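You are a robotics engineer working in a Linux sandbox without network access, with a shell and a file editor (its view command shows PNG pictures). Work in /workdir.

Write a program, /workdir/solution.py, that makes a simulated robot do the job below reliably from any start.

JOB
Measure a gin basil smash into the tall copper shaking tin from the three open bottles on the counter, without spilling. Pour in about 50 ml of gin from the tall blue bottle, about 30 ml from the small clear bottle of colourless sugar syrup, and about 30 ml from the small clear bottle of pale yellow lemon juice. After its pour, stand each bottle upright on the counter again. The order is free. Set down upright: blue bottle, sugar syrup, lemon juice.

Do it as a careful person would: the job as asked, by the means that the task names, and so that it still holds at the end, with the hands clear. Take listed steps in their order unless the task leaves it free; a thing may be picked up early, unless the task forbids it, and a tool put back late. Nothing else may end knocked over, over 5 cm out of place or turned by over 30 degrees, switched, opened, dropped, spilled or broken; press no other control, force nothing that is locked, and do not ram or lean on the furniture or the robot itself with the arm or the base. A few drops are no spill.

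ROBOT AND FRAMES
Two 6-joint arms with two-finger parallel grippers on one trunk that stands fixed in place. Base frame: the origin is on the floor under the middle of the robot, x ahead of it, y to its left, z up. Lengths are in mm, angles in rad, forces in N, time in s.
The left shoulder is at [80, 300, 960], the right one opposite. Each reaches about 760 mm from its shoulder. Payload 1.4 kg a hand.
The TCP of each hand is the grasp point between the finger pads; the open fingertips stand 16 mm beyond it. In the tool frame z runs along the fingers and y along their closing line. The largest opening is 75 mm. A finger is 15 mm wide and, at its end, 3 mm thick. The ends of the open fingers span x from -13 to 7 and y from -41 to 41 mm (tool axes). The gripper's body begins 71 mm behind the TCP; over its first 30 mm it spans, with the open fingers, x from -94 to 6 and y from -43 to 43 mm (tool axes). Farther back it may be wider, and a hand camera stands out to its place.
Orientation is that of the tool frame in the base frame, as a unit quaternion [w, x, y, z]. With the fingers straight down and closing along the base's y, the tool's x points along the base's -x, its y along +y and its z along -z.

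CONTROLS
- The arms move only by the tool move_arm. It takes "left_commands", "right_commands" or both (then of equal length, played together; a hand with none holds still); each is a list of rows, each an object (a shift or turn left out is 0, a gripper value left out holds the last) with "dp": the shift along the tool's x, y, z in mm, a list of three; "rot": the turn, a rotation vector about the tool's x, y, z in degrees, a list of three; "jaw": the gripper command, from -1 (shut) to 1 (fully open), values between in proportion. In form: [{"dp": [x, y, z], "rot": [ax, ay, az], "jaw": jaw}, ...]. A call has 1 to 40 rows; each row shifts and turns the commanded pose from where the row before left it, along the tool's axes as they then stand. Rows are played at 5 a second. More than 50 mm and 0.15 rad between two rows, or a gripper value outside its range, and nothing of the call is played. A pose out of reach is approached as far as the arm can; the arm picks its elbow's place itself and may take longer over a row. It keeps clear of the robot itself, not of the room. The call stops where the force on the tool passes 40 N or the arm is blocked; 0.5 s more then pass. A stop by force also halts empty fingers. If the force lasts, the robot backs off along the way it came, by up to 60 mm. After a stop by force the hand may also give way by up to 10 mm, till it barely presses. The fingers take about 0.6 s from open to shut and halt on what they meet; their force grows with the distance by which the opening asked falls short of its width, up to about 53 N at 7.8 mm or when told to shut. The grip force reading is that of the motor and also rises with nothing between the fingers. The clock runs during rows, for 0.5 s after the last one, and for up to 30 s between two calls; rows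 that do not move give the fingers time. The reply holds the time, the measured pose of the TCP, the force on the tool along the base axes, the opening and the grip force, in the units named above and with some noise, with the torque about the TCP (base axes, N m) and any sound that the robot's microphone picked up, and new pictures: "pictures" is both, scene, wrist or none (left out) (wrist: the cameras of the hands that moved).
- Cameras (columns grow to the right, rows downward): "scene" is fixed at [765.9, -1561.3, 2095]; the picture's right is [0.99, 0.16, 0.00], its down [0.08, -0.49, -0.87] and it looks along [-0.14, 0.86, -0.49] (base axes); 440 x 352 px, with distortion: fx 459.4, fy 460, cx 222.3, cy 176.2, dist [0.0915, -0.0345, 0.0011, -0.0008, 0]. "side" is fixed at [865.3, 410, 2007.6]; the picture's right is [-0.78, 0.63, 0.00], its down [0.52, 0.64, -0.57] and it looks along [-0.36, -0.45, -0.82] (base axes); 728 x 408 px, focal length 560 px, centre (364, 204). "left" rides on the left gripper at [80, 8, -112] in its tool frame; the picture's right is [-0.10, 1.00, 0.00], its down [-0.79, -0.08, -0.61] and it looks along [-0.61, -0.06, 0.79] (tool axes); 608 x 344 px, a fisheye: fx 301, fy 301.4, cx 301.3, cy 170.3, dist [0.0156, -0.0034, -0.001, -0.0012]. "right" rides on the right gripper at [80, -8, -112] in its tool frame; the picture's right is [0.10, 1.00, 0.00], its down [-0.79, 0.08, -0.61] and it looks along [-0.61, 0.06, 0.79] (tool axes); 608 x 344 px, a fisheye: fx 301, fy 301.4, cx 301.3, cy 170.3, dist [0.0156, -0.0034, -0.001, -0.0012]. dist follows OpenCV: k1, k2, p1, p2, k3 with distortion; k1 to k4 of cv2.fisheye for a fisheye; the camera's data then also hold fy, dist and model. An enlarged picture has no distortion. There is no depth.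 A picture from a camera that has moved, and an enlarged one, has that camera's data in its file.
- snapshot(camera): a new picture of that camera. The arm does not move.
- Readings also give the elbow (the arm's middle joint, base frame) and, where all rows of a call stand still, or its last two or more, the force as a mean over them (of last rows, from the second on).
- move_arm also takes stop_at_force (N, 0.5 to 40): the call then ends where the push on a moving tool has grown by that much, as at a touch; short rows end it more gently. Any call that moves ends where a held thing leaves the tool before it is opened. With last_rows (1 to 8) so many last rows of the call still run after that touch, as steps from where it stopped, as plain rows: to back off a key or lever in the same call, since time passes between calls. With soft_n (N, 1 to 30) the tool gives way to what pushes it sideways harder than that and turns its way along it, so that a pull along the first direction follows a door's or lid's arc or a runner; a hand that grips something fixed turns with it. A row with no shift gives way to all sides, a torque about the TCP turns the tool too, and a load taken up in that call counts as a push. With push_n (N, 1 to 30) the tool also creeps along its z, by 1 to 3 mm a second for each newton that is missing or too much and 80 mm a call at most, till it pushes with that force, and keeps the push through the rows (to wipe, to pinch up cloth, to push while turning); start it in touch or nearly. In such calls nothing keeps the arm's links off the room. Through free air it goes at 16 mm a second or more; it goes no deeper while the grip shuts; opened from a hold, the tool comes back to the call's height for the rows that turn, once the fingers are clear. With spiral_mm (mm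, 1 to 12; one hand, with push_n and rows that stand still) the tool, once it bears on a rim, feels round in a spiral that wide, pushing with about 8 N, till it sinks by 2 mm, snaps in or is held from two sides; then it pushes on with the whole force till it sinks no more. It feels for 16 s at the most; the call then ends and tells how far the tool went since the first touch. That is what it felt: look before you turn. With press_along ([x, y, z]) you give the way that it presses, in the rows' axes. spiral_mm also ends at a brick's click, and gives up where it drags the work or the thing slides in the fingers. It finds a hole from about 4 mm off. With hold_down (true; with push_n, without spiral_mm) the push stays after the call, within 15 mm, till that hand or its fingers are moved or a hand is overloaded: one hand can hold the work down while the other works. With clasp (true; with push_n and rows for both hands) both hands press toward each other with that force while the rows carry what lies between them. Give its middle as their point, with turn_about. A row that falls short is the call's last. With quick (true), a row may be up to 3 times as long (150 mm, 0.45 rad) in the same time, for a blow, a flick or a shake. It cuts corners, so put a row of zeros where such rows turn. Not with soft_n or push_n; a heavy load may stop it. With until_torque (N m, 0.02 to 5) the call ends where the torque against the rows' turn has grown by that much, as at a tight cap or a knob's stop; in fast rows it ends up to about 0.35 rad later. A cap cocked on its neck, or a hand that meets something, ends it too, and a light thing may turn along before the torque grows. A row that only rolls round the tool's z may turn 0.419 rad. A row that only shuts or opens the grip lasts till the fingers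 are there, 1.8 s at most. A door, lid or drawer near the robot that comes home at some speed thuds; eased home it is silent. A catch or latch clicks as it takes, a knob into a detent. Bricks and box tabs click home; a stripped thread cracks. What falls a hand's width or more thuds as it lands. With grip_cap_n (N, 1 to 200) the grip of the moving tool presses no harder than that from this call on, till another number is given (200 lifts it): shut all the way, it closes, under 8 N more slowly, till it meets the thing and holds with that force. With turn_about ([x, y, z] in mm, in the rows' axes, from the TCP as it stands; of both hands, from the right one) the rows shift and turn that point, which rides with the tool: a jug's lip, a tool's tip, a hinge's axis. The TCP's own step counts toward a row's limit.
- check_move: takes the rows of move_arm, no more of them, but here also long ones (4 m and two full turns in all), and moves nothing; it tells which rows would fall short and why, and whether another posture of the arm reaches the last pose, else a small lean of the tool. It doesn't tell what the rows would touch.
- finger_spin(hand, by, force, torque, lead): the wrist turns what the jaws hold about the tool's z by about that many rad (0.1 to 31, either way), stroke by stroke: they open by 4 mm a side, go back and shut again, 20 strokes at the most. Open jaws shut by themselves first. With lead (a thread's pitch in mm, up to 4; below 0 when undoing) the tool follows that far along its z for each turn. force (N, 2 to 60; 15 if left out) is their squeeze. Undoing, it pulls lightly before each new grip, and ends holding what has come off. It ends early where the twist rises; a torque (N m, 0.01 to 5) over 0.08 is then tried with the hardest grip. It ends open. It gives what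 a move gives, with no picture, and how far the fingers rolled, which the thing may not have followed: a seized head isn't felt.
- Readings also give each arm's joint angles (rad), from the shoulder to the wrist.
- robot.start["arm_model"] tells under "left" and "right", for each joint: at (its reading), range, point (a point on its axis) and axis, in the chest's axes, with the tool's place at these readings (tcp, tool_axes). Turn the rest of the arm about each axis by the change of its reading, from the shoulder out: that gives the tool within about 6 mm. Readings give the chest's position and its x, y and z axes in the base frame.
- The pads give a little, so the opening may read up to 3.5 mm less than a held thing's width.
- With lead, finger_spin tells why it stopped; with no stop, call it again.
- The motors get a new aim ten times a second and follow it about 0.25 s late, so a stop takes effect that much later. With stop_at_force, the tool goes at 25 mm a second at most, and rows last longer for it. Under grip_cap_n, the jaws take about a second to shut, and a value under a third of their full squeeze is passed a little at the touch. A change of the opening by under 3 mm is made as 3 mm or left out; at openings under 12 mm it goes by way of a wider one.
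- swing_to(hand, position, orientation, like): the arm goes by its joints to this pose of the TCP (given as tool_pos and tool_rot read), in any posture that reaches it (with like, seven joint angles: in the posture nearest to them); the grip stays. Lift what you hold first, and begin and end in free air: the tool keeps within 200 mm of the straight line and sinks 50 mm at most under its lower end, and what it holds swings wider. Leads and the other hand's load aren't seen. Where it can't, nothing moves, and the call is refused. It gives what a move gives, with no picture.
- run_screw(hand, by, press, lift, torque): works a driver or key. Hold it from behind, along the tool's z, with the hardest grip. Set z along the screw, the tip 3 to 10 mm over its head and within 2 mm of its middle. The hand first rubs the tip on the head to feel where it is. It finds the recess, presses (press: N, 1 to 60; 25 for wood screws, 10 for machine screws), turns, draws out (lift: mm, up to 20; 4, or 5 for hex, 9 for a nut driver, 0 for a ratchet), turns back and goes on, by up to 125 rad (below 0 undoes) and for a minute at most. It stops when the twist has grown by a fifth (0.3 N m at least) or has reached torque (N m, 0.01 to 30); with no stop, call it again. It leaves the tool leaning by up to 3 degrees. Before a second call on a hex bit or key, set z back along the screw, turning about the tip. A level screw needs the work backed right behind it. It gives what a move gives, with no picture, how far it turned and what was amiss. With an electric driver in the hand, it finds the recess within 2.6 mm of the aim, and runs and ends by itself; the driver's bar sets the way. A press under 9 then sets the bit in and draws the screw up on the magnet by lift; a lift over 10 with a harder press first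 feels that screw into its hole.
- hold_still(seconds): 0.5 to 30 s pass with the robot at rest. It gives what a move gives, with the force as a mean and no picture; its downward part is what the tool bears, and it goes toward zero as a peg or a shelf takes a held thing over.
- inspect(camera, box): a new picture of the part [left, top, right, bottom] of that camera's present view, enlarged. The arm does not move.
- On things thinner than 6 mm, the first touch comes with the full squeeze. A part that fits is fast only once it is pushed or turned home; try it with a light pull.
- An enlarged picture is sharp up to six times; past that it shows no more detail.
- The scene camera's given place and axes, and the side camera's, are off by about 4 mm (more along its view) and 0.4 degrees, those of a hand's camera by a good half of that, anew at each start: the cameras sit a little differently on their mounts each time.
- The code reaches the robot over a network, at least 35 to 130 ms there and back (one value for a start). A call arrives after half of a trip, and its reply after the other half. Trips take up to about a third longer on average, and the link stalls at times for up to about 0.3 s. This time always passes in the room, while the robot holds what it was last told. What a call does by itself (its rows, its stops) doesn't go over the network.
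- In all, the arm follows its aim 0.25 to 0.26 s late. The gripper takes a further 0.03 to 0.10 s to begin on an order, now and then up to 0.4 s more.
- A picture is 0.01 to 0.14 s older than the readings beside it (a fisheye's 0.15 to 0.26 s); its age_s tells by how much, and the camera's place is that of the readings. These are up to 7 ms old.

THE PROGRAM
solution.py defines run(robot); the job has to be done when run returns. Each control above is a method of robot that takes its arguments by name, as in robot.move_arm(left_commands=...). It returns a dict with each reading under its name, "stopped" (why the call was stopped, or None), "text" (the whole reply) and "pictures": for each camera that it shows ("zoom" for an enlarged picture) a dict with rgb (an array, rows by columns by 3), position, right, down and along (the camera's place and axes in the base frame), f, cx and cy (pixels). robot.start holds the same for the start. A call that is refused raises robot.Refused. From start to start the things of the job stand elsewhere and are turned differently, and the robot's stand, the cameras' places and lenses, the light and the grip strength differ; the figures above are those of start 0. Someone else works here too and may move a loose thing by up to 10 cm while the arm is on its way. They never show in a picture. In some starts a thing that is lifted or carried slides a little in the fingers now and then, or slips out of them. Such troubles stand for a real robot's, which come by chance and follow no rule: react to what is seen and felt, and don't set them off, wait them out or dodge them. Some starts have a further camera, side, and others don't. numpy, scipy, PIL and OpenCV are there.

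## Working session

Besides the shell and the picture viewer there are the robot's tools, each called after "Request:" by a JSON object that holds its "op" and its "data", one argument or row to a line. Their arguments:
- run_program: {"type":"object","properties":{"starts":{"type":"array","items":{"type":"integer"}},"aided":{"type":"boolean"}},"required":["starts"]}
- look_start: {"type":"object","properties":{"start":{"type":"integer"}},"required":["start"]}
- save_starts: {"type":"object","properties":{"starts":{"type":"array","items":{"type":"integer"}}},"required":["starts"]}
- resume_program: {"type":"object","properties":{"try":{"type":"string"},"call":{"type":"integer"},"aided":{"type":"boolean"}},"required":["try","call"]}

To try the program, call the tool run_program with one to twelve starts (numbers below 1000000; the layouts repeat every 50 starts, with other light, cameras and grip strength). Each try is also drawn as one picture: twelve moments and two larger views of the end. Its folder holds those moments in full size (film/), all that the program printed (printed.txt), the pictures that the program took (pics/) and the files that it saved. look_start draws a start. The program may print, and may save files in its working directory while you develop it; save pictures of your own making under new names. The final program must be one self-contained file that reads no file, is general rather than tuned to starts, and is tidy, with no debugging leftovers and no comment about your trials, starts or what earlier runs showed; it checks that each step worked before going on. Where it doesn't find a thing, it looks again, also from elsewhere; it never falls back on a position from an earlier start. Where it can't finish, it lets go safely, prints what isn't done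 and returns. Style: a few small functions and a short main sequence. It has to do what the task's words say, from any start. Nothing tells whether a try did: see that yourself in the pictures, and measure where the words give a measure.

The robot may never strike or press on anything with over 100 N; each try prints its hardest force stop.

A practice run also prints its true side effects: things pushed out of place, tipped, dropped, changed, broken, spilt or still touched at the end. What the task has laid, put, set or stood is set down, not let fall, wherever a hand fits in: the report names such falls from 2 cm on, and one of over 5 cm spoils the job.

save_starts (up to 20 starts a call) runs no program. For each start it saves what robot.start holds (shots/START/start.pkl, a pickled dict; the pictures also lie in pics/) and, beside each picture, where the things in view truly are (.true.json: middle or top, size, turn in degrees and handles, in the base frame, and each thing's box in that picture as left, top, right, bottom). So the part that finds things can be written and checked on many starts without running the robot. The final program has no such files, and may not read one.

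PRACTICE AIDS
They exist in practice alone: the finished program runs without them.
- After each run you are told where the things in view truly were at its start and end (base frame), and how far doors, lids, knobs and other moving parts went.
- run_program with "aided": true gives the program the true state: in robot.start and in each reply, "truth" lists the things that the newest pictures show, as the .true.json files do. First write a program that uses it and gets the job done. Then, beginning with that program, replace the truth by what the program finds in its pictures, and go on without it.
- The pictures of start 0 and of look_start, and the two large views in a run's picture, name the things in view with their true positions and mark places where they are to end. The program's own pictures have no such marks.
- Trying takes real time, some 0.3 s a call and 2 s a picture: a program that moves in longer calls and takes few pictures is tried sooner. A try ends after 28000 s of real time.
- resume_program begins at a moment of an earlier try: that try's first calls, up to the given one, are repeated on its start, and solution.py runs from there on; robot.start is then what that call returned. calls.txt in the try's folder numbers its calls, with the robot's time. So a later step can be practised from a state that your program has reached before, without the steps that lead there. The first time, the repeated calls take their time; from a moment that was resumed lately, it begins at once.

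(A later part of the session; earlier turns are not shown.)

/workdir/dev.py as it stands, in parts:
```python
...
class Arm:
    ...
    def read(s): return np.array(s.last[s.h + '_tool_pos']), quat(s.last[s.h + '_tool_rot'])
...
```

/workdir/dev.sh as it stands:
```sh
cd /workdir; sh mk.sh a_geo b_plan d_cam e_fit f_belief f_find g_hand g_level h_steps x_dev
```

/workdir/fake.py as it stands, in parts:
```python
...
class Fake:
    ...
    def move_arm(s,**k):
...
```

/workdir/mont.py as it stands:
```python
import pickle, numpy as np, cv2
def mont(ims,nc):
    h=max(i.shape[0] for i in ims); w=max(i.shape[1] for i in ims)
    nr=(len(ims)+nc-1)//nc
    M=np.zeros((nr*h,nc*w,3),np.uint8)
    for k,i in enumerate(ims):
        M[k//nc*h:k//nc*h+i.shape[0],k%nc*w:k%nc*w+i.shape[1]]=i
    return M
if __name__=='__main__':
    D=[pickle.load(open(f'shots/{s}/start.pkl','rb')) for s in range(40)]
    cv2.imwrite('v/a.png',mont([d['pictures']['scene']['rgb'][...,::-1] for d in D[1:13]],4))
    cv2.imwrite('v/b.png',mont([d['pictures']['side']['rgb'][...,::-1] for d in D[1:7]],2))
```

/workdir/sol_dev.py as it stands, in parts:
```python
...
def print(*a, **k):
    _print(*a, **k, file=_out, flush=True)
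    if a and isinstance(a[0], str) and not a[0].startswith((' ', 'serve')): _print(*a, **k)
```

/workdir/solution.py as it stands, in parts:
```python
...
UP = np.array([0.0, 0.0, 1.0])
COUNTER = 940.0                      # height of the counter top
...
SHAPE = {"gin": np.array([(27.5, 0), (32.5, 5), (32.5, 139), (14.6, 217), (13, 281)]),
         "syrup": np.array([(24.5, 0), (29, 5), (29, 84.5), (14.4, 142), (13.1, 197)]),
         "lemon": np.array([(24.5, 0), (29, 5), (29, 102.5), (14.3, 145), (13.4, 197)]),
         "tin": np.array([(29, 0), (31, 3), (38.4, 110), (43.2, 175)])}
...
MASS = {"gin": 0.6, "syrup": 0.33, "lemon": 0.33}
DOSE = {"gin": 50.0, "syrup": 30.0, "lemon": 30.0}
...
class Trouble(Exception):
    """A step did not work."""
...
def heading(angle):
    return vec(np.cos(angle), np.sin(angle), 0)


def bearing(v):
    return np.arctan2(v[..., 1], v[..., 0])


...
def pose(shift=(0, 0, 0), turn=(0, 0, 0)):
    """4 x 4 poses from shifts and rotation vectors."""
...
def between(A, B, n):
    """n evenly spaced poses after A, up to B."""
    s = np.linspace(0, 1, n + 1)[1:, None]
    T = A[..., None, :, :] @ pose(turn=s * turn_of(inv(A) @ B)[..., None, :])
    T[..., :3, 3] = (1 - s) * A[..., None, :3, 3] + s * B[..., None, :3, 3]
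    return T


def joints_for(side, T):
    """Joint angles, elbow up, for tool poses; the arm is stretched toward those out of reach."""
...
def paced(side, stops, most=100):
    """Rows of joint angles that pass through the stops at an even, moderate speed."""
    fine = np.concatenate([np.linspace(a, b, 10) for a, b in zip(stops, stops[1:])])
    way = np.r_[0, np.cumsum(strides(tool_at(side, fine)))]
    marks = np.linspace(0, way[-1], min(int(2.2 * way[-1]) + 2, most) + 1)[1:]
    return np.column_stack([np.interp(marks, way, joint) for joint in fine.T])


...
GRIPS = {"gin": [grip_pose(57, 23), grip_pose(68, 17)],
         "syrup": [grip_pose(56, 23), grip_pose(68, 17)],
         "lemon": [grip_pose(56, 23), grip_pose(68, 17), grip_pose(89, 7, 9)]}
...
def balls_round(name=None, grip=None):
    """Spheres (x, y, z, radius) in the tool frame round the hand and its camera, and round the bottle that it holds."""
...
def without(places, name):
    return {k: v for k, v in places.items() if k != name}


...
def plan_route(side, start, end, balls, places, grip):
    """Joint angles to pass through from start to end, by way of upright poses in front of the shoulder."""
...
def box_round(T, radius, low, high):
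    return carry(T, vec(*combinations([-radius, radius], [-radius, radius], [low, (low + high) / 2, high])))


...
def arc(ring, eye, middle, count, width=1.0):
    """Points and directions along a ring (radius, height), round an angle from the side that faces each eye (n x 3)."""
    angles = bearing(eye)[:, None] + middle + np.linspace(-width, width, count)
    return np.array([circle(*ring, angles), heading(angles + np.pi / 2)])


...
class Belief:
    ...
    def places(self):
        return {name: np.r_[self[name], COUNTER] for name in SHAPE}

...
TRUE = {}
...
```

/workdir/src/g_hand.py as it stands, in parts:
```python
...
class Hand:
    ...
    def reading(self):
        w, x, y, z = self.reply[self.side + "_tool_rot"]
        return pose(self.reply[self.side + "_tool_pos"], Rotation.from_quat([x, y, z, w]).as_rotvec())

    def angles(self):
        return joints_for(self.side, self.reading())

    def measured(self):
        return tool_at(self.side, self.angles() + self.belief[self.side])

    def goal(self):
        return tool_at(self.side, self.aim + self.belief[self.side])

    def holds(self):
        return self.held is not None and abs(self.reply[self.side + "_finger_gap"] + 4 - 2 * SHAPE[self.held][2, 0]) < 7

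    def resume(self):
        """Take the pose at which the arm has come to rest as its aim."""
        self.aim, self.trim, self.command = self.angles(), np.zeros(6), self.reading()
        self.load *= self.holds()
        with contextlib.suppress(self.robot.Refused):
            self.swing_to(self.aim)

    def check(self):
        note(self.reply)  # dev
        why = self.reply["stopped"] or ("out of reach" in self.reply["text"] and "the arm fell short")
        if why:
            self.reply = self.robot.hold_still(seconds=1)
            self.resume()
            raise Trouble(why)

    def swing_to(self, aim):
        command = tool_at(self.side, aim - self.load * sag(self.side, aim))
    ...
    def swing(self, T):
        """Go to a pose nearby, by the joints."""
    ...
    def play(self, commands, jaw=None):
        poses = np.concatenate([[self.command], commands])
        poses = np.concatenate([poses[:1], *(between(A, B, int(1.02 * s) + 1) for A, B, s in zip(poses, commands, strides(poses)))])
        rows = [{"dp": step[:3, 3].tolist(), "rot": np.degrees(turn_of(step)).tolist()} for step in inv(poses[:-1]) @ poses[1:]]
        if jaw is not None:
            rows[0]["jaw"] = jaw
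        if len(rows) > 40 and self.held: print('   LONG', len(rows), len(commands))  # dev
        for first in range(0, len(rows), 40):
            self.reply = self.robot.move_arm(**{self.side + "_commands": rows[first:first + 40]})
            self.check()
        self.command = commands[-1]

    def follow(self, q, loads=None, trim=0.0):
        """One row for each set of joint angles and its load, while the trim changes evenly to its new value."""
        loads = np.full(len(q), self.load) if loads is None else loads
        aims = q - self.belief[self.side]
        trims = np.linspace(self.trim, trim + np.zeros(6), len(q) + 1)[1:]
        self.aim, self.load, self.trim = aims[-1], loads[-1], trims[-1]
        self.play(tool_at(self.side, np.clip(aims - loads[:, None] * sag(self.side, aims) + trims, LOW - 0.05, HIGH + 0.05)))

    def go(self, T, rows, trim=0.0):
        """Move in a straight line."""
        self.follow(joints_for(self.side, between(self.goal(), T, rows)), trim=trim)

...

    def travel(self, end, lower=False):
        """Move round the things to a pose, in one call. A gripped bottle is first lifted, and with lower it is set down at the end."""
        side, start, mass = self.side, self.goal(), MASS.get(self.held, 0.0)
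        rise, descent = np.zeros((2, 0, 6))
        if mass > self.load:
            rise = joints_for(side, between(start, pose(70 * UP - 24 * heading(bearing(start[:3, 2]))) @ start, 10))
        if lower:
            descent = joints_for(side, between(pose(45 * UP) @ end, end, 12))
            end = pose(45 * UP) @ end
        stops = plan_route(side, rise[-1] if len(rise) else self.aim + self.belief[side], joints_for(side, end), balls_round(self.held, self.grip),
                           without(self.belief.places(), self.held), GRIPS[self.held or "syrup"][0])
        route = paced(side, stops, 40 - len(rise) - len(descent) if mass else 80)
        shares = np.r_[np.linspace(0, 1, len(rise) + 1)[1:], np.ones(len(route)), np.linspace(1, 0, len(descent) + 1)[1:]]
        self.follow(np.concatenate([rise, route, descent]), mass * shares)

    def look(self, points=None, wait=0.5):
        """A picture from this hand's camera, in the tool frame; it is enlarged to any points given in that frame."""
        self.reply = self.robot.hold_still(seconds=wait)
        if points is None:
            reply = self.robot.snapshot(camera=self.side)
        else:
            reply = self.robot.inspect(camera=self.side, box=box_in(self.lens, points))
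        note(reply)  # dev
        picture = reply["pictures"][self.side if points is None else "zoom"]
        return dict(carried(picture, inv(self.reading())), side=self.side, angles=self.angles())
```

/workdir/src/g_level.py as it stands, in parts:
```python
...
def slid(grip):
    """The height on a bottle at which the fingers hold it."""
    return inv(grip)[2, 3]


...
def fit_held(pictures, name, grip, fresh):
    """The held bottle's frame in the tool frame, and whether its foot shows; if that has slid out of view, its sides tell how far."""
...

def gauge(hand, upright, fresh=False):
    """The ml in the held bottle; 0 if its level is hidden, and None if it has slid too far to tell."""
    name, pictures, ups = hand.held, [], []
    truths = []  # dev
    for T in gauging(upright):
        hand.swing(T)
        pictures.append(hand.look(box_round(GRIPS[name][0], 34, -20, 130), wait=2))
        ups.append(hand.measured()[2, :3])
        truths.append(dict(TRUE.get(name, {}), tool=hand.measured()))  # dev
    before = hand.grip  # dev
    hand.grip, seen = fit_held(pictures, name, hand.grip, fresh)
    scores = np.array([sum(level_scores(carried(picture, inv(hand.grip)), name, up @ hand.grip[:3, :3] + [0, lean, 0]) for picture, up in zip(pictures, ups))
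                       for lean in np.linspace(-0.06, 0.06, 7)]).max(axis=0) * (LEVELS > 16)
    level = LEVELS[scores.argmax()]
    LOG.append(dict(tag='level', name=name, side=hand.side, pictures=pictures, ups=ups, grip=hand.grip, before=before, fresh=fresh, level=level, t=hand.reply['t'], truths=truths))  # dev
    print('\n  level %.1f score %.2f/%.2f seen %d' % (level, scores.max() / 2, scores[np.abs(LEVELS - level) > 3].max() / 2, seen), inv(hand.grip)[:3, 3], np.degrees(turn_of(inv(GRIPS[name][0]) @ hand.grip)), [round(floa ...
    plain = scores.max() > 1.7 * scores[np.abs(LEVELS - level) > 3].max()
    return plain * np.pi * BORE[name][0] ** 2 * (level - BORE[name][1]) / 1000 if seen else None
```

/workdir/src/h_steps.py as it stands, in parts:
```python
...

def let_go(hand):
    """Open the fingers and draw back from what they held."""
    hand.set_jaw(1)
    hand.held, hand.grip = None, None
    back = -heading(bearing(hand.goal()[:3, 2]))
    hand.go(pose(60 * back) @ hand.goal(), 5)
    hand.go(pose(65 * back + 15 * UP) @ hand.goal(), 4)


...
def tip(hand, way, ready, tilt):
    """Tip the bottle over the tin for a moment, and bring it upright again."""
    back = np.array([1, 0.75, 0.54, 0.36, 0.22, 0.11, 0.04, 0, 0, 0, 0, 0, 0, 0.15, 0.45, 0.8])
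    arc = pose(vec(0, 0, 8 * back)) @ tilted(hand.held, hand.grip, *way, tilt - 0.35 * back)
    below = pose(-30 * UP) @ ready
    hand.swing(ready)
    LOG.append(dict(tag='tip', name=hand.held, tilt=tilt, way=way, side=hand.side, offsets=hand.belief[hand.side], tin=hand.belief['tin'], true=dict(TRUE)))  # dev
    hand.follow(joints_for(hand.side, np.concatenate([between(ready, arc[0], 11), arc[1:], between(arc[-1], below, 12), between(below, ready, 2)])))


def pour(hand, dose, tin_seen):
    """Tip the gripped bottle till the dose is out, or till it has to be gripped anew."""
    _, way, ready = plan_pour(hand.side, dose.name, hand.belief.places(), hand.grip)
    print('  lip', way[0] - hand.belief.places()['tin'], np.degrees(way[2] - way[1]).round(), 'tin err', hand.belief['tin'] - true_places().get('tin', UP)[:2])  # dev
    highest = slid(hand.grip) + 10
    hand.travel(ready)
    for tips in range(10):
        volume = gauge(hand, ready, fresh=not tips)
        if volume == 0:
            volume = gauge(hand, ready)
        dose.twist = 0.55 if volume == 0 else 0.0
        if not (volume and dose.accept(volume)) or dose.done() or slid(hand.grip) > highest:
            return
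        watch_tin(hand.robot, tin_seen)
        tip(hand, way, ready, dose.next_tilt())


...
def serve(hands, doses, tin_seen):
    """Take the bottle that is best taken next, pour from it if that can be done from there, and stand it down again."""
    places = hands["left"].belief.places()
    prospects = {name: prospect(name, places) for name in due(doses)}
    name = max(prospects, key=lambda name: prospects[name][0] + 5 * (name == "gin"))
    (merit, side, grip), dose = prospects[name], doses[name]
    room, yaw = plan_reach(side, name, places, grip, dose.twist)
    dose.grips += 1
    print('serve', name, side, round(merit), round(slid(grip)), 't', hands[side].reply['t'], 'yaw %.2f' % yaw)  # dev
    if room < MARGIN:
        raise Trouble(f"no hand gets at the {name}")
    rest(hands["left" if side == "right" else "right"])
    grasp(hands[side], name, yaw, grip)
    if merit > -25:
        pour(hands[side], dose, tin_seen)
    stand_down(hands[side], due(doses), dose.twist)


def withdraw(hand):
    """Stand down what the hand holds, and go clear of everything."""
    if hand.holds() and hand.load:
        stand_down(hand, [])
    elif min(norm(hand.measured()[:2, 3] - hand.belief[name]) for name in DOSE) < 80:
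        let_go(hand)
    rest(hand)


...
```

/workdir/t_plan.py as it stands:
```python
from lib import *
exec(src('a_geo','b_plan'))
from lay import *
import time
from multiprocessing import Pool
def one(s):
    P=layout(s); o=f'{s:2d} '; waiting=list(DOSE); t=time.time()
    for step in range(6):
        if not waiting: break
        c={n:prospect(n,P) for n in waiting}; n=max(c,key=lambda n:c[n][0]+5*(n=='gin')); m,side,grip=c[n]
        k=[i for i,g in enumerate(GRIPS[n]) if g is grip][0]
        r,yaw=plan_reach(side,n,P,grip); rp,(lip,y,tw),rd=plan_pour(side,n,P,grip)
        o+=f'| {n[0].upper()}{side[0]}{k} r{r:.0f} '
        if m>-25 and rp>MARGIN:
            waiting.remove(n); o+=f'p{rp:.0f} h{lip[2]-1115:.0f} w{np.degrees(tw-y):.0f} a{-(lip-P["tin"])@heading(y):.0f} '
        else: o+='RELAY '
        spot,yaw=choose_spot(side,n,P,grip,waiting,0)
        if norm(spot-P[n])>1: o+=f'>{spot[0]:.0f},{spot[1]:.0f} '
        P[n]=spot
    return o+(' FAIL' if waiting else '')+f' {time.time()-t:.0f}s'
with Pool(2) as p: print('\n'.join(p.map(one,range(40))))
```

```bash
cd /workdir; cat lib.py lay.py tips.py show.py; (time python3 t_plan.py) 2>&1 | tail -50
```

```text
import pickle,glob,sys,cv2,numpy as np
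from mont import mont
def src(*names):
    return ''.join(open('/workdir/src/'+n+'.py').read() for n in names)
def logs(pattern):
    for f in sorted(glob.glob('/workdir/runs/'+pattern+'/log.pkl'),key=lambda f:(f.split('/')[-2][:3],int(f.split('start')[1].split('/')[0]))):
        yield f.split('/')[-2],pickle.load(open(f,'rb'))
def save(ims,nc,name='a',scale=1):
    M=mont(ims,nc)
    if scale!=1: M=cv2.resize(M,None,fx=scale,fy=scale,interpolation=cv2.INTER_AREA)
    cv2.imwrite(f'/workdir/v/{name}.png',M[...,::-1])
def draw(G,pic,name,T,col=(255,0,0),im=None,gamma=.6,edges='outline'):
    if im is None: im=(255*(pic['rgb']/255.)**gamma).astype(np.uint8).copy()
    eye=G['carry'](np.linalg.inv(T),np.array([pic['position']]))
    p,d=G[edges](name,eye)
    for u,v in G['project'](pic,G['carry'](T,p[0])):
        if abs(u)<5000 and abs(v)<5000: cv2.circle(im,(int(round(u)),int(round(v))),1,col,-1)
    return im
def truepose(G,e,name):
    c=np.array(e['true'][name]['centre'][:2]+[940.])
    return G['pose'](c,[0,0,G['bearing'](c-e['pic']['position'])])
np.set_printoptions(precision=1,suppress=True,linewidth=200)
def rectify(G,pic,T,top,k=4,w=45,gamma=.5,grid=True):
    """view on the silhouette surface: column = radius (signed) of the cylinder whose tangent this is"""
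    eye=G['carry'](np.linalg.inv(T),np.array([pic['position']]))[0]
    r,h=np.meshgrid(np.arange(-w,w,1/k),np.arange(top+10,-15,-1/k))
    a=G['bearing'](eye)+np.arccos(r/np.hypot(*eye[:2]))*-1
    P=G['carry'](T,G['circle'](r,h,a).reshape(-1,3)); px=G['project'](pic,P).reshape(r.shape+(2,)).astype(np.float32)
    im=cv2.remap(pic['rgb'],px[...,0],px[...,1],cv2.INTER_CUBIC); im=(255*(im/255.)**gamma).astype(np.uint8)
    if grid:
        for y in range(0,int(top)+10,10):
            v=int((top+10-y)*k); im[v,::6]=(255,255,0); cv2.putText(im,str(y),(0,v),0,.35,(255,255,0))
        for x in range(-40,41,10): im[::6,int((x+w)*k)]=(255,255,0)
    return im
import json, glob, numpy as np
NAMES={'gin':'gin bottle','syrup':'sugar syrup bottle','lemon':'lemon juice bottle','tin':'copper tin'}
def layout(s):
    T={}
    for f in glob.glob(f'/workdir/shots/{s}/pics/*.true.json'):
        for t in json.load(open(f))['things']: T[t['name']]=t
    return {k:np.array(T[n]['centre'][:2]+[940.]) for k,n in NAMES.items()}
import re,sys,glob
for name in ('gin','syrup','lemon'):
  print(name)
  for f in sorted(glob.glob('/workdir/runs/'+sys.argv[1]+'/dev.txt'),key=lambda f:(f.split('/')[-2][:3],int(f.split('start')[1].split('/')[0]))):
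    o='';cur=None
    for l in open(f).readlines()[:400]:
        w=l.split()
        if l.startswith('serve'):
            cur=w[1]
            if cur==name: o+=' |'+w[2][0]+w[4]
        if cur!=name: continue
        if l.startswith('  level'):
            g=re.findall(r'\[(.*?)\]',l); a,b=map(float,w[3].split('/'))
            o+=' %s@%.0f'%(w[1],float(g[0].split()[2]))+('?' if a<1.22*b else '')
        if l.startswith('  TIP'): o+='(%.1f>%.0f)'%(float(w[5]),float(w[9]))
    print(' ',f.split('/')[-2][9:],o[:230])
# show.py run name first count [which picture]
from lib import *
exec(src('a_geo','b_plan','d_cam','e_fit','g_level'))
def panel(e,k,g=None,level=None):
    g=e['grip'] if g is None else g; level=e['level'] if level is None else level
    p=e['pictures'][k]; name=e['name']
    im=draw(globals(),p,name,g,edges='close_outline',gamma=.5)
    q=carried(p,inv(g)); up=e['ups'][k]@g[:3,:3]
    ring=circle(BORE[name][0],0,bearing(q['position'])+np.linspace(-1.2,1.2,14))
    for u,v in project(q,ring+(level-(ring@up/up[2])[:,None])*UP): cv2.circle(im,(int(u),int(v)),2,(0,255,0),-1)
    im=im[:470,120:-120].copy()
    cv2.putText(im,'%.1f@%.0f d%.0f p%.0f'%(level,slid(g),inv(g)[0,3],np.degrees(turn_of(inv(GRIPS[name][0])@g))[1]),(5,460),0,.8,(255,255,0),2)
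    return im
if __name__=='__main__':
    ims=[]
    for spec in sys.argv[1:]:
        run,name,a,b=spec.split(',')
        for n,L in logs(run):
            for e in [e for e in L if e['tag']=='level' and e['name']==name][int(a):int(b)]: ims.append(panel(e,0))
    save(ims,5,scale=.85)
 0 | Gr0 r30 p18 h45 w-90 a-0 | Sr0 r29 p19 h82 w90 a0 | Ll0 r-100 RELAY >530,142 | Ll0 r29 p19 h82 w-90 a-0  23s
 1 | Gr0 r30 p18 h45 w-90 a-0 | Ll0 r29 p19 h82 w-90 a-0 | Sr0 r29 p18 h82 w-90 a-0  12s
 2 | Gl0 r30 p18 h45 w90 a0 >450,296 | Sl0 r29 p19 h82 w90 a0 | Ll0 r26 p19 h82 w90 a0  6s
 3 | Gr0 r30 p18 h45 w-90 a-0 >450,-89 | Sr0 r29 p19 h82 w-90 a-0 | Ll0 r29 p19 h82 w-90 a0  15s
 4 | Gr0 r30 p18 h45 w-90 a0 >450,-89 | Sr0 r29 p19 h82 w-90 a0 | Ll0 r27 p19 h82 w-90 a0  23s
 5 | Gl0 r30 p18 h45 w90 a0 >450,-12 | Sr0 r29 p19 h82 w90 a-0 | Ll0 r29 p19 h82 w-90 a0  15s
 6 | Gl0 r30 p18 h45 w90 a9 | Sr0 r29 p15 h75 w-90 a9 | Ll0 r28 RELAY >530,-12 | Lr0 r29 p15 h75 w-90 a9  7s
 7 | Gr0 r30 p18 h45 w-90 a-0 >450,65 | Ll0 r25 p19 h82 w-90 a0 | Sr0 r29 p19 h82 w90 a0  11s
 8 | Gl0 r30 p18 h45 w90 a0 >450,-12 | Ll0 r29 p15 h75 w-90 a9 | Sr0 r29 p11 h65 w90 a18  5s
 9 | Gl0 r30 p18 h45 w90 a-0 >450,219 | Sl0 r29 p19 h82 w90 a-0 | Ll0 r24 p19 h82 w90 a-0  7s
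10 | Gr0 r28 p18 h45 w-90 a0 | Sr0 r26 p19 h82 w-90 a0 | Ll0 r29 p19 h82 w-90 a0  18s
11 | Gl0 r30 p18 h45 w90 a0 | Lr0 r25 p20 h90 w90 a0 | Sr0 r29 p19 h82 w90 a0  9s
12 | Gr0 r30 p18 h45 w-90 a0 | Ll0 r29 p18 h75 w-90 a18 | Sl0 r29 p18 h75 w90 a18 >530,-12  3s
13 | Gr0 r30 p18 h45 w-90 a-0 | Ll0 r29 p19 h82 w-90 a-0 | Sr0 r25 p19 h82 w-90 a-0  11s
14 | Gr0 r30 p18 h45 w-90 a0 | Sr0 r29 p18 h75 w90 a18 | Ll1 r27 p12 h55 w-90 a18  3s
15 | Gl0 r30 p18 h45 w90 a-0 | Ll0 r29 p20 h90 w-105 a14 | Sr0 r29 p19 h82 w90 a-0  8s
16 | Gr0 r26 p18 h45 w-90 a-0 | Ll0 r29 p20 h90 w-105 a14 | Sr0 r29 p19 h82 w90 a0  7s
17 | Gl0 r30 p18 h45 w90 a0 | Sr0 r29 p19 h82 w90 a0 >530,-243 | Ll0 r29 p19 h82 w-90 a-0 >530,142  16s
18 | Gl0 r30 p18 h45 w90 a0 | Ll0 r29 p19 h82 w-90 a-0 | Sr0 r29 p19 h82 w90 a0  13s
19 | Gr0 r30 p18 h45 w-90 a0 >450,-89 | Ll0 r29 p11 h65 w-90 a18 | Sr0 r27 RELAY >530,65 | Sl0 r29 p11 h65 w90 a18  3s
20 | Gr0 r30 p18 h45 w-90 a-0 | Ll0 r29 p19 h82 w-90 a-0 | Sr0 r29 p19 h82 w90 a0  11s
21 | Gl0 r30 p18 h45 w90 a0 | Ll0 r26 p19 h82 w-90 a0 >530,142 | Sl0 r26 p19 h82 w-90 a0  6s
22 | Gr0 r30 p18 h45 w-90 a0 >450,-12 | Sr0 r29 p19 h82 w90 a-0 | Ll0 r29 p19 h82 w-90 a-0  9s
23 | Gl0 r30 p18 h45 w90 a0 >530,65 | Ll0 r29 p19 h82 w90 a-0 | Sr0 r16 p19 h82 w90 a-0 >530,-166  12s
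24 | Gl0 r30 p18 h45 w90 a0 >450,-12 | Ll0 r29 p19 h82 w-90 a0 | Sr0 r29 p19 h82 w90 a0  6s
25 | Gr0 r30 p18 h45 w-90 a-0 >450,-89 | Ll0 r29 p19 h82 w-90 a0 | Sr0 r24 p19 h82 w-90 a-0 >530,-166  13s
26 | Gr0 r30 p18 h45 w-90 a-0 >530,-320 | Sr0 r29 p19 h82 w90 a-0 | Lr0 r29 p19 h82 w-90 a-0 >530,-12  11s
27 | Gl0 r30 p18 h45 w90 a0 >450,-12 | Sr0 r29 p19 h82 w90 a-0 | Ll0 r29 p18 h82 w-90 a0  10s
28 | Gl0 r30 p18 h45 w90 a-0 | Ll0 r29 p19 h82 w-90 a0 | Sr0 r29 p19 h82 w90 a-0  10s
29 | Gr0 r30 p18 h45 w-90 a0 >450,-12 | Sr0 r29 p19 h82 w90 a-0 | Ll0 r29 p18 h75 w-90 a18  10s
30 | Gr0 r30 p18 h45 w-90 a0 >530,-12 | Sr0 r29 p19 h82 w90 a-0 | Ll0 r29 p18 h75 w-90 a18  10s
31 | Gl0 r30 p18 h45 w90 a-0 >450,-166 | Sr0 r29 p19 h82 w-90 a0 | Ll0 r29 p15 h75 w-90 a9  13s
32 | Gl0 r30 p18 h45 w90 a0 >530,65 | Ll0 r29 p18 h75 w-90 a18 | Sr0 r29 p18 h75 w90 a18  4s
33 | Gr0 r30 p18 h45 w-90 a-0 | Sr0 r29 p15 h75 w90 a9 | Ll0 r29 RELAY >530,219 | Lr0 r27 p18 h82 w90 a9 >450,219  4s
34 | Gr0 r30 p18 h45 w-90 a-0 >450,65 | Lr0 r29 p19 h82 w-90 a0 | Sr0 r29 p19 h82 w90 a-0  6s
35 | Gr0 r30 p17 h45 w90 a0 >530,-166 | Sr0 r29 p19 h82 w-90 a-0 | Ll0 r29 p18 h75 w-90 a18  11s
36 | Gr0 r30 p18 h45 w-90 a0 | Sr0 r29 p19 h82 w90 a-0 | Ll0 r29 p19 h82 w-90 a0  14s
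37 | Gl0 r23 p18 h45 w90 a-0 >450,-12 | Sr0 r29 p19 h82 w90 a-0 | Ll0 r29 p19 h82 w-90 a0  8s
38 | Gr0 r30 p18 h45 w-90 a0 | Sr0 r29 p19 h82 w90 a-0 | Lr0 r29 p19 h82 w90 a-0  9s
39 | Gl0 r30 p18 h45 w90 a-0 | Sr0 r29 p20 h90 w105 a14 | Ll0 r29 p19 h82 w-90 a0  7s

real	3m41.356s
user	6m8.452s
sys	0m28.461s
```

```bash
cd /workdir; grep -n "note\|Trouble\|serve\|LONG\|put " runs/040_start24/dev.txt | cut -c1-220; grep -h "note\|LONG" runs/039*/dev.txt runs/040*/dev.txt | cut -c1-150 | sed 's/[0-9.]\+/N/g' | sort | uniq -c
```

```text
16:serve gin right 18 57 t 26.3 yaw 0.79
23:   note 83.7 stopped in row 19 (right hand): the arm was blocked; the commanded pose is now the measured one
24:Trouble: stopped in row 19 (right hand): the arm was blocked; the commanded pose is now the measured one
26: put gin [0. 0.] yaw 0.82
44:serve gin right 18 57 t 126.7 yaw 0.79
51:   note 181.9 stopped in row 20 (right hand): the arm was blocked; the commanded pose is now the measured one
52:Trouble: stopped in row 20 (right hand): the arm was blocked; the commanded pose is now the measured one
54: put gin [0. 0.] yaw 0.82
72:serve gin right 18 57 t 224.5 yaw 0.78
79:   note 280.4 stopped in row 20 (right hand): the arm was blocked; the commanded pose is now the measured one
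80:Trouble: stopped in row 20 (right hand): the arm was blocked; the commanded pose is now the measured one
82: put gin [-34.   -3.1] yaw 0.85
100:serve gin right 18 57 t 321.9 yaw 0.81
107:   note 375.3 stopped in row 20 (right hand): the arm was blocked; the commanded pose is now the measured one
108:Trouble: stopped in row 20 (right hand): the arm was blocked; the commanded pose is now the measured one
110: put gin [0. 0.] yaw 0.84
128:serve gin left 18 57 t 407.0 yaw -0.08
145: put gin [-35.6 -84.6] yaw -0.54
148:serve syrup right 19 56 t 418.5 yaw 0.34
158:   note 587.8 stopped in row 25 (right hand): the force on the tool passed its limit at 40 N (the readings are from after the stop); the commanded pose is now the measured one
159:Trouble: stopped in row 25 (right hand): the force on the tool passed its limit at 40 N (the readings are from after the stop); the commanded pose is now the measured one
161: put syrup [0. 0.] yaw 0.37
179:serve lemon left 19 56 t 620.6 yaw -0.16
190: put lemon [-15.9  70.2] yaw -0.53
193:serve syrup left 19 56 t 720.2 yaw -0.61
207: put syrup [0. 0.] yaw -0.60
210:serve lemon left 19 56 t 803.0 yaw 0.51
235: put lemon [0. 0.] yaw -0.02
      5    LONG N N
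      8    note N ["left hand out of reach, approached as far as the arm can: row N (row N: the arm would meet the robot's body; short by N mm and N
      1    note N ['heard: crash']
      1    note N stopped in row N (left hand): the arm was blocked; the commanded pose is now the measured one
      1    note N stopped in row N (left hand): the held thing left the tool; the commanded pose is now the measured one
      4    note N stopped in row N (right hand): the arm was blocked; the commanded pose is now the measured one
      1    note N stopped in row N (right hand): the force on the tool passed its limit at N N (the readings are from after the stop); the commanded pos
      2    note N stopped in row N (right hand): the held thing left the tool; the commanded pose is now the measured one
```

```bash
cd /workdir/src; cp -r ../src ../src_v2; python3 - <<'EOF'
import re
p='g_hand.py'; s=open(p).read()
s=s.replace('''    def holds(self):
        return self.held is not None and abs(self.reply[self.side + "_finger_gap"] + 4 - 2 * SHAPE[self.held][2, 0]) < 7
''','''    def gap(self):
        return self.reply[self.side + "_finger_gap"]

    def holds(self):
        """Whether the fingers are round a bottle's body."""
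        return self.held is not None and abs(self.gap() + 4 - 2 * SHAPE[self.held][2, 0]) < 7
''')
s=s.replace('''        if why:
            self.reply = self.robot.hold_still(seconds=1)
            self.resume()
            raise Trouble(why)
''','''        if why and "blocked" in why and self.load and norm((self.measured() - self.goal())[:3, 3]) < 30:
            self.resume(self.aim)            # the arm is at its goal; the sag alone kept it from its command
        elif why:
            self.resume()
            raise Trouble(why)
''')
s=s.replace('''    def resume(self):
        """Take the pose at which the arm has come to rest as its aim."""
        self.aim, self.trim, self.command = self.angles(), np.zeros(6), self.reading()
''','''    def resume(self, aim=None):
        """Go on from where the arm has come to rest, which becomes its aim unless one is given."""
        self.aim, self.trim, self.command = self.angles() if aim is None else aim, np.zeros(6), self.reading()
''')
s=s.replace('''        for first in range(0, len(rows), 40):
            self.reply = self.robot.move_arm(**{self.side + "_commands": rows[first:first + 40]})
            self.check()
        self.command = commands[-1]
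''','''        self.command = commands[-1]
        for first in range(0, len(rows), 40):
            self.reply = self.robot.move_arm(**{self.side + "_commands": rows[first:first + 40]})
            if self.reply["stopped"]:
                break
        self.check()
''')
a=s.index('    def travel('); b=s.index('    def look(')
s=s[:a]+'''    def travel(self, end, lower=False):
        """Move round the things to a pose; with lower, come down to it from above and let the counter take the load."""
        above = pose(45 * lower * UP) @ end
        descent = joints_for(self.side, between(above, end, 12))[:12 * lower]
        stops = plan_route(self.side, self.aim + self.belief[self.side], joints_for(self.side, above), balls_round(self.held, self.grip),
                           without(self.belief.places(), self.held), GRIPS[self.held or "syrup"][0])
        route = paced(self.side, stops, 39 - len(descent) if self.load else 80)
        self.follow(np.concatenate([route, descent]), self.load * np.r_[np.ones(len(route)), np.linspace(1, 0, len(descent) + 1)[1:]])

'''+s[b:]
open(p,'w').write(s)

p='h_steps.py'; s=open(p).read()
s=s.replace('''def let_go(hand):
''','''def lift(hand):
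    """Raise the gripped bottle off the counter; tells whether it came along."""
    start, height, hand.load = hand.goal(), slid(hand.grip), MASS[hand.held]
    hand.swing(pose(60 * UP - 20 * heading(bearing(start[:3, 2]))) @ start)
    hand.grip, seen = fit_held([look_at_held(hand, 0.5)], hand.held, hand.grip, fresh=True)
    print('\\n  lifted', seen, inv(hand.grip)[:3, 3], hand.gap(), (hand.measured() - hand.goal())[:3, 3])  # dev
    return hand.holds() and seen and slid(hand.grip) < height + 10


def let_down(hand):
    """Lower what may hang in the fingers till the counter takes it, and let go."""
    hand.load = 0.0
    hand.resume()
    while 12 < hand.gap() < 70 and hand.goal()[2, 3] > max(COUNTER + 70, hand.measured()[2, 3] - 15):
        hand.swing(pose(-15 * UP) @ hand.goal())
        print('   down', hand.goal()[2, 3] - COUNTER, hand.measured()[2, 3] - COUNTER, hand.gap())  # dev
    hand.resume()
    let_go(hand)


def let_go(hand):
''')
s=s.replace('''    hand.follow(joints_for(hand.side, np.concatenate([between(ready, arc[0], 11), arc[1:], between(arc[-1], below, 12), between(below, ready, 2)])))
''','''    try:
        hand.follow(joints_for(hand.side, np.concatenate([between(ready, arc[0], 11), arc[1:], between(arc[-1], below, 12), between(below, ready, 2)])))
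    except Trouble:
        if (hand.measured() @ hand.grip)[2, 2] < 0.5:
            hand.swing(arc[0])
        hand.swing(ready)
        raise
''')
s=s.replace('''def pour(hand, dose, tin_seen):
    """Tip the gripped bottle till the dose is out, or till it has to be gripped anew."""
''','''def pour(hand, dose, tin_seen, highest):
    """Tip the held bottle till the dose is out, or till it has to be gripped anew, as when the fingers have slid up to highest."""
''')
s=s.replace('''    highest = slid(hand.grip) + 10
''','')
s=s.replace('''    for tips in range(10):
        volume = gauge(hand, ready, fresh=not tips)
''','''    for _ in range(10):
        volume = gauge(hand, ready)
''')
s=s.replace('''    if merit > -25:
        pour(hands[side], dose, tin_seen)
''','''    if not lift(hands[side]):
        return let_down(hands[side])
    if merit > -25:
        pour(hands[side], dose, tin_seen, slid(grip) + 12)
''')
s=s.replace('''    elif min(norm(hand.measured()[:2, 3] - hand.belief[name]) for name in DOSE) < 80:
        let_go(hand)
''','''    elif hand.held or min(norm(hand.measured()[:2, 3] - hand.belief[name]) for name in DOSE) < 80:
        let_down(hand)
''')
open(p,'w').write(s)

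p='g_level.py'; s=open(p).read()
s=s.replace('''def gauge(hand, upright, fresh=False):''','''def look_at_held(hand, wait):
    return hand.look(box_round(GRIPS[hand.held][0], 34, -20, 130), wait)


def gauge(hand, upright):''')
s=s.replace("pictures.append(hand.look(box_round(GRIPS[name][0], 34, -20, 130), wait=2))","pictures.append(look_at_held(hand, 2))")
s=s.replace("fit_held(pictures, name, hand.grip, fresh)\n    scores","fit_held(pictures, name, hand.grip, fresh=False)\n    scores")
s=s.replace("before=before, fresh=fresh,","before=before, fresh=False,")
open(p,'w').write(s)
EOF
cd ..; sh dev.sh; python3 -c "import ast;ast.parse(open('solution.py').read())"; grep -n "def lift" -A 24 solution.py
```

```text
813:def lift(hand):
814-    """Raise the gripped bottle off the counter; tells whether it came along."""
815-    start, height, hand.load = hand.goal(), slid(hand.grip), MASS[hand.held]
816-    hand.swing(pose(60 * UP - 20 * heading(bearing(start[:3, 2]))) @ start)
817-    hand.grip, seen = fit_held([look_at_held(hand, 0.5)], hand.held, hand.grip, fresh=True)
818-    print('\n  lifted', seen, inv(hand.grip)[:3, 3], hand.gap(), (hand.measured() - hand.goal())[:3, 3])  # dev
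819-    return hand.holds() and seen and slid(hand.grip) < height + 10
820-
821-
822-def let_down(hand):
823-    """Lower what may hang in the fingers till the counter takes it, and let go."""
824-    hand.load = 0.0
825-    hand.resume()
826-    while 12 < hand.gap() < 70 and hand.goal()[2, 3] > max(COUNTER + 70, hand.measured()[2, 3] - 15):
827-        hand.swing(pose(-15 * UP) @ hand.goal())
828-        print('   down', hand.goal()[2, 3] - COUNTER, hand.measured()[2, 3] - COUNTER, hand.gap())  # dev
829-    hand.resume()
830-    let_go(hand)
831-
832-
833-def let_go(hand):
834-    """Open the fingers and draw back from what they held."""
835-    hand.set_jaw(1)
836-    hand.held, hand.grip = None, None
837-    back = -heading(bearing(hand.goal()[:3, 2]))
```

```bash
cd /workdir/src; python3 - <<'EOF'
p='h_steps.py'; s=open(p).read()
a=s.index('def lift('); b=s.index('def let_down(')
s=s[:a]+'''def lift(hand):
    """Raise the gripped bottle off the counter; tells whether it came along."""
    hand.load = MASS[hand.held]
    hand.swing(pose(60 * UP - 20 * heading(bearing(hand.goal()[:3, 2]))) @ hand.goal())
    grip, seen = fit_held([look_at_held(hand, 0.5)], hand.held, hand.grip, fresh=True)
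    print('\\n  lifted', hand.held, seen, inv(grip)[:3, 3], hand.gap(), (hand.measured() - hand.goal())[:3, 3], TRUE.get(hand.held, {}).get('foot_top_z'))  # dev
    return hand.holds() and slid(grip) < slid(hand.grip) + 15


'''+s[b:]
s=s.replace('''def pour(hand, dose, tin_seen, highest):
    """Tip the held bottle till the dose is out, or till it has to be gripped anew, as when the fingers have slid up to highest."""
''','''def pour(hand, dose, tin_seen):
    """Tip the held bottle till the dose is out, or till it has to be gripped anew."""
''')
s=s.replace('''    hand.travel(ready)
    for _ in range(10):
        volume = gauge(hand, ready)
''','''    highest = slid(hand.grip) + 10
    hand.travel(ready)
    for tips in range(10):
        volume = gauge(hand, ready, fresh=not tips)
''')
s=s.replace("pour(hands[side], dose, tin_seen, slid(grip) + 12)","pour(hands[side], dose, tin_seen)")
open(p,'w').write(s)
p='g_level.py'; s=open(p).read()
s=s.replace('def gauge(hand, upright):','def gauge(hand, upright, fresh=False):')
s=s.replace("hand.grip, fresh=False)\n    scores","hand.grip, fresh)\n    scores")
s=s.replace("before=before, fresh=False,","before=before, fresh=fresh,")
open(p,'w').write(s)
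EOF
cd ..; sed -i 's/a<1.22\*b/a<1.7*b/' tips.py; sh dev.sh; python3 -c "import ast;ast.parse(open('solution.py').read())"
```

```text
(no output)
```

Request:
{"op": "run_program", "data": {
  "starts": [21,23,24,25],
  "aided": true
}}

```text
start 21: the program ran to its end; ended at 616 s after 283 calls; force stops 0; side effects: none; picture: runs/043_start21/film.png
truly, at the start (base frame, mm): gin bottle middle [366.0, 187.0, 1080.0], turned -5.0 degrees; copper tin middle [672.0, 140.0, 1028.0], turned -158.0 degrees; mixing counter top [690.0, -350.0, 940.0], turned -90.0 degrees; sugar syrup bottle middle [611.0, -46.0, 1038.0], turned -150.0 degrees; lemon juice bottle middle [471.0, 236.0, 1038.0], turned -139.0 degrees; spring strainer middle [450.0, -702.0, 950.0], turned -90.0 degrees; shaker tin middle [675.0, -425.0, 1050.0], turned -90.0 degrees
truly, at the end (base frame, mm): gin bottle middle [372.0, 181.0, 1080.0], turned -23.0 degrees; copper tin middle [672.0, 140.0, 1028.0], turned -158.0 degrees; mixing counter top [690.0, -350.0, 940.0], turned -90.0 degrees; sugar syrup bottle middle [621.0, -58.0, 1038.0], turned -171.0 degrees; lemon juice bottle middle [527.0, 140.0, 1038.0], turned 93.0 degrees; spring strainer middle [450.0, -702.0, 950.0], turned -90.0 degrees; double rocks glass middle [650.0, -260.0, 1014.0], turned -90.0 degrees; shaker tin middle [675.0, -425.0, 1050.0], turned -90.0 degrees; small shaker tin middle [675.0, -425.0, 1183.0], turned -90.0 degrees; drip grate top [668.0, -335.0, 962.0], turned -90.0 degrees
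gin: 52 of 50 ml poured 
syrup: 29 of 30 ml poured 
lemon: 31 of 30 ml poured

start 23: the program ran to its end; ended at 774 s after 354 calls; force stops 0; side effects: none; picture: runs/043_start23/film.png
truly, at the start (base frame, mm): gin bottle middle [487.0, 4.0, 1080.0], turned -120.0 degrees; copper tin middle [632.0, -84.0, 1028.0], turned -6.0 degrees; mixing counter top [740.0, -500.0, 940.0], turned -90.0 degrees; sugar syrup bottle middle [641.0, -173.0, 1038.0], turned 176.0 degrees; lemon juice bottle middle [691.0, 198.0, 1038.0], turned 117.0 degrees; lemon juicer middle [740.0, 380.0, 973.0], turned -90.0 degrees
truly, at the end (base frame, mm): gin bottle middle [514.0, -18.0, 1080.0], turned 180.0 degrees; copper tin middle [632.0, -84.0, 1028.0], turned -6.0 degrees; mixing counter top [740.0, -500.0, 940.0], turned -90.0 degrees; sugar syrup bottle middle [527.0, -319.0, 1038.0], turned 109.0 degrees; lemon juice bottle middle [688.0, 196.0, 1038.0], turned 106.0 degrees; double rocks glass middle [700.0, -410.0, 1014.0], turned -90.0 degrees
gin: 52 of 50 ml poured 
syrup: 29 of 30 ml poured 
lemon: 34 of 30 ml poured

start 24: the program ran to its end; ended at 519 s after 290 calls; force stops 0; side effects: none; picture: runs/043_start24/film.png
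truly, at the start (base frame, mm): gin bottle middle [483.0, 122.0, 1080.0], turned 143.0 degrees; copper tin middle [672.0, 4.0, 1028.0], turned 89.0 degrees; sugar syrup bottle middle [513.0, -137.0, 1038.0], turned 41.0 degrees; lemon juice bottle middle [553.0, 225.0, 1038.0], turned -116.0 degrees; spring strainer middle [500.0, -802.0, 950.0], turned -90.0 degrees; double rocks glass middle [700.0, -360.0, 1014.0], turned -90.0 degrees
truly, at the end (base frame, mm): gin bottle middle [450.0, 68.0, 1080.0], turned 136.0 degrees; copper tin middle [672.0, 4.0, 1028.0], turned 89.0 degrees; sugar syrup bottle middle [508.0, -139.0, 1038.0], turned 43.0 degrees; lemon juice bottle middle [451.0, 219.0, 1038.0], turned -149.0 degrees; lemon juice bottle cap middle [800.0, 250.0, 955.0], turned -90.0 degrees; lemon juicer middle [740.0, 430.0, 973.0], turned -90.0 degrees; mixing glass middle [840.0, 75.0, 1014.0], turned -90.0 degrees
Trouble: stopped in row 4 (right hand): the arm was blocked; the commanded pose is now the measured one
Trouble: stopped in row 4 (right hand): the arm was blocked; the commanded pose is now the measured one
Trouble: stopped in row 4 (right hand): the arm was blocked; the commanded pose is now the measured one
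Trouble: stopped in row 4 (right hand): the arm was blocked; the commanded pose is now the measured one
Trouble: stopped in row 4 (right hand): the arm was blocked; the commanded pose is now the measured one
Trouble: stopped in row 4 (right hand): the arm was blocked; the commanded pose is now the measured one
Trouble: stopped in row 4 (right hand): the arm was blocked; the commanded pose is now the measured one
Trouble: stopped in row 4 (right hand): the arm was blocked; the commanded pose is now the measured one
gin: 56 of 50 ml poured 
syrup: 29 of 30 ml poured 
lemon: 0 of 30 ml poured - not done

start 25: the program ran to its end; ended at 555 s after 244 calls; force stops 0; side effects: none; picture: runs/043_start25/film.png
truly, at the start (base frame, mm): gin bottle middle [458.0, -24.0, 1080.0], turned -11.0 degrees; copper tin middle [615.0, 70.0, 1028.0], turned 142.0 degrees; sugar syrup bottle middle [585.0, -68.0, 1038.0], turned 12.0 degrees; lemon juice bottle middle [664.0, 265.0, 1038.0], turned 80.0 degrees; lemon juicer middle [740.0, 380.0, 973.0], turned -90.0 degrees
truly, at the end (base frame, mm): gin bottle middle [448.0, -9.0, 1080.0], turned -7.0 degrees; copper tin middle [615.0, 70.0, 1028.0], turned 142.0 degrees; mixing counter top [740.0, -500.0, 940.0], turned -90.0 degrees; sugar syrup bottle middle [582.0, -72.0, 1038.0], turned 11.0 degrees; lemon juice bottle middle [652.0, 259.0, 1038.0], turned 19.0 degrees; double rocks glass middle [700.0, -410.0, 1014.0], turned -90.0 degrees
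gin: 49 of 50 ml poured 
syrup: 31 of 30 ml poured 
lemon: 29 of 30 ml poured
```

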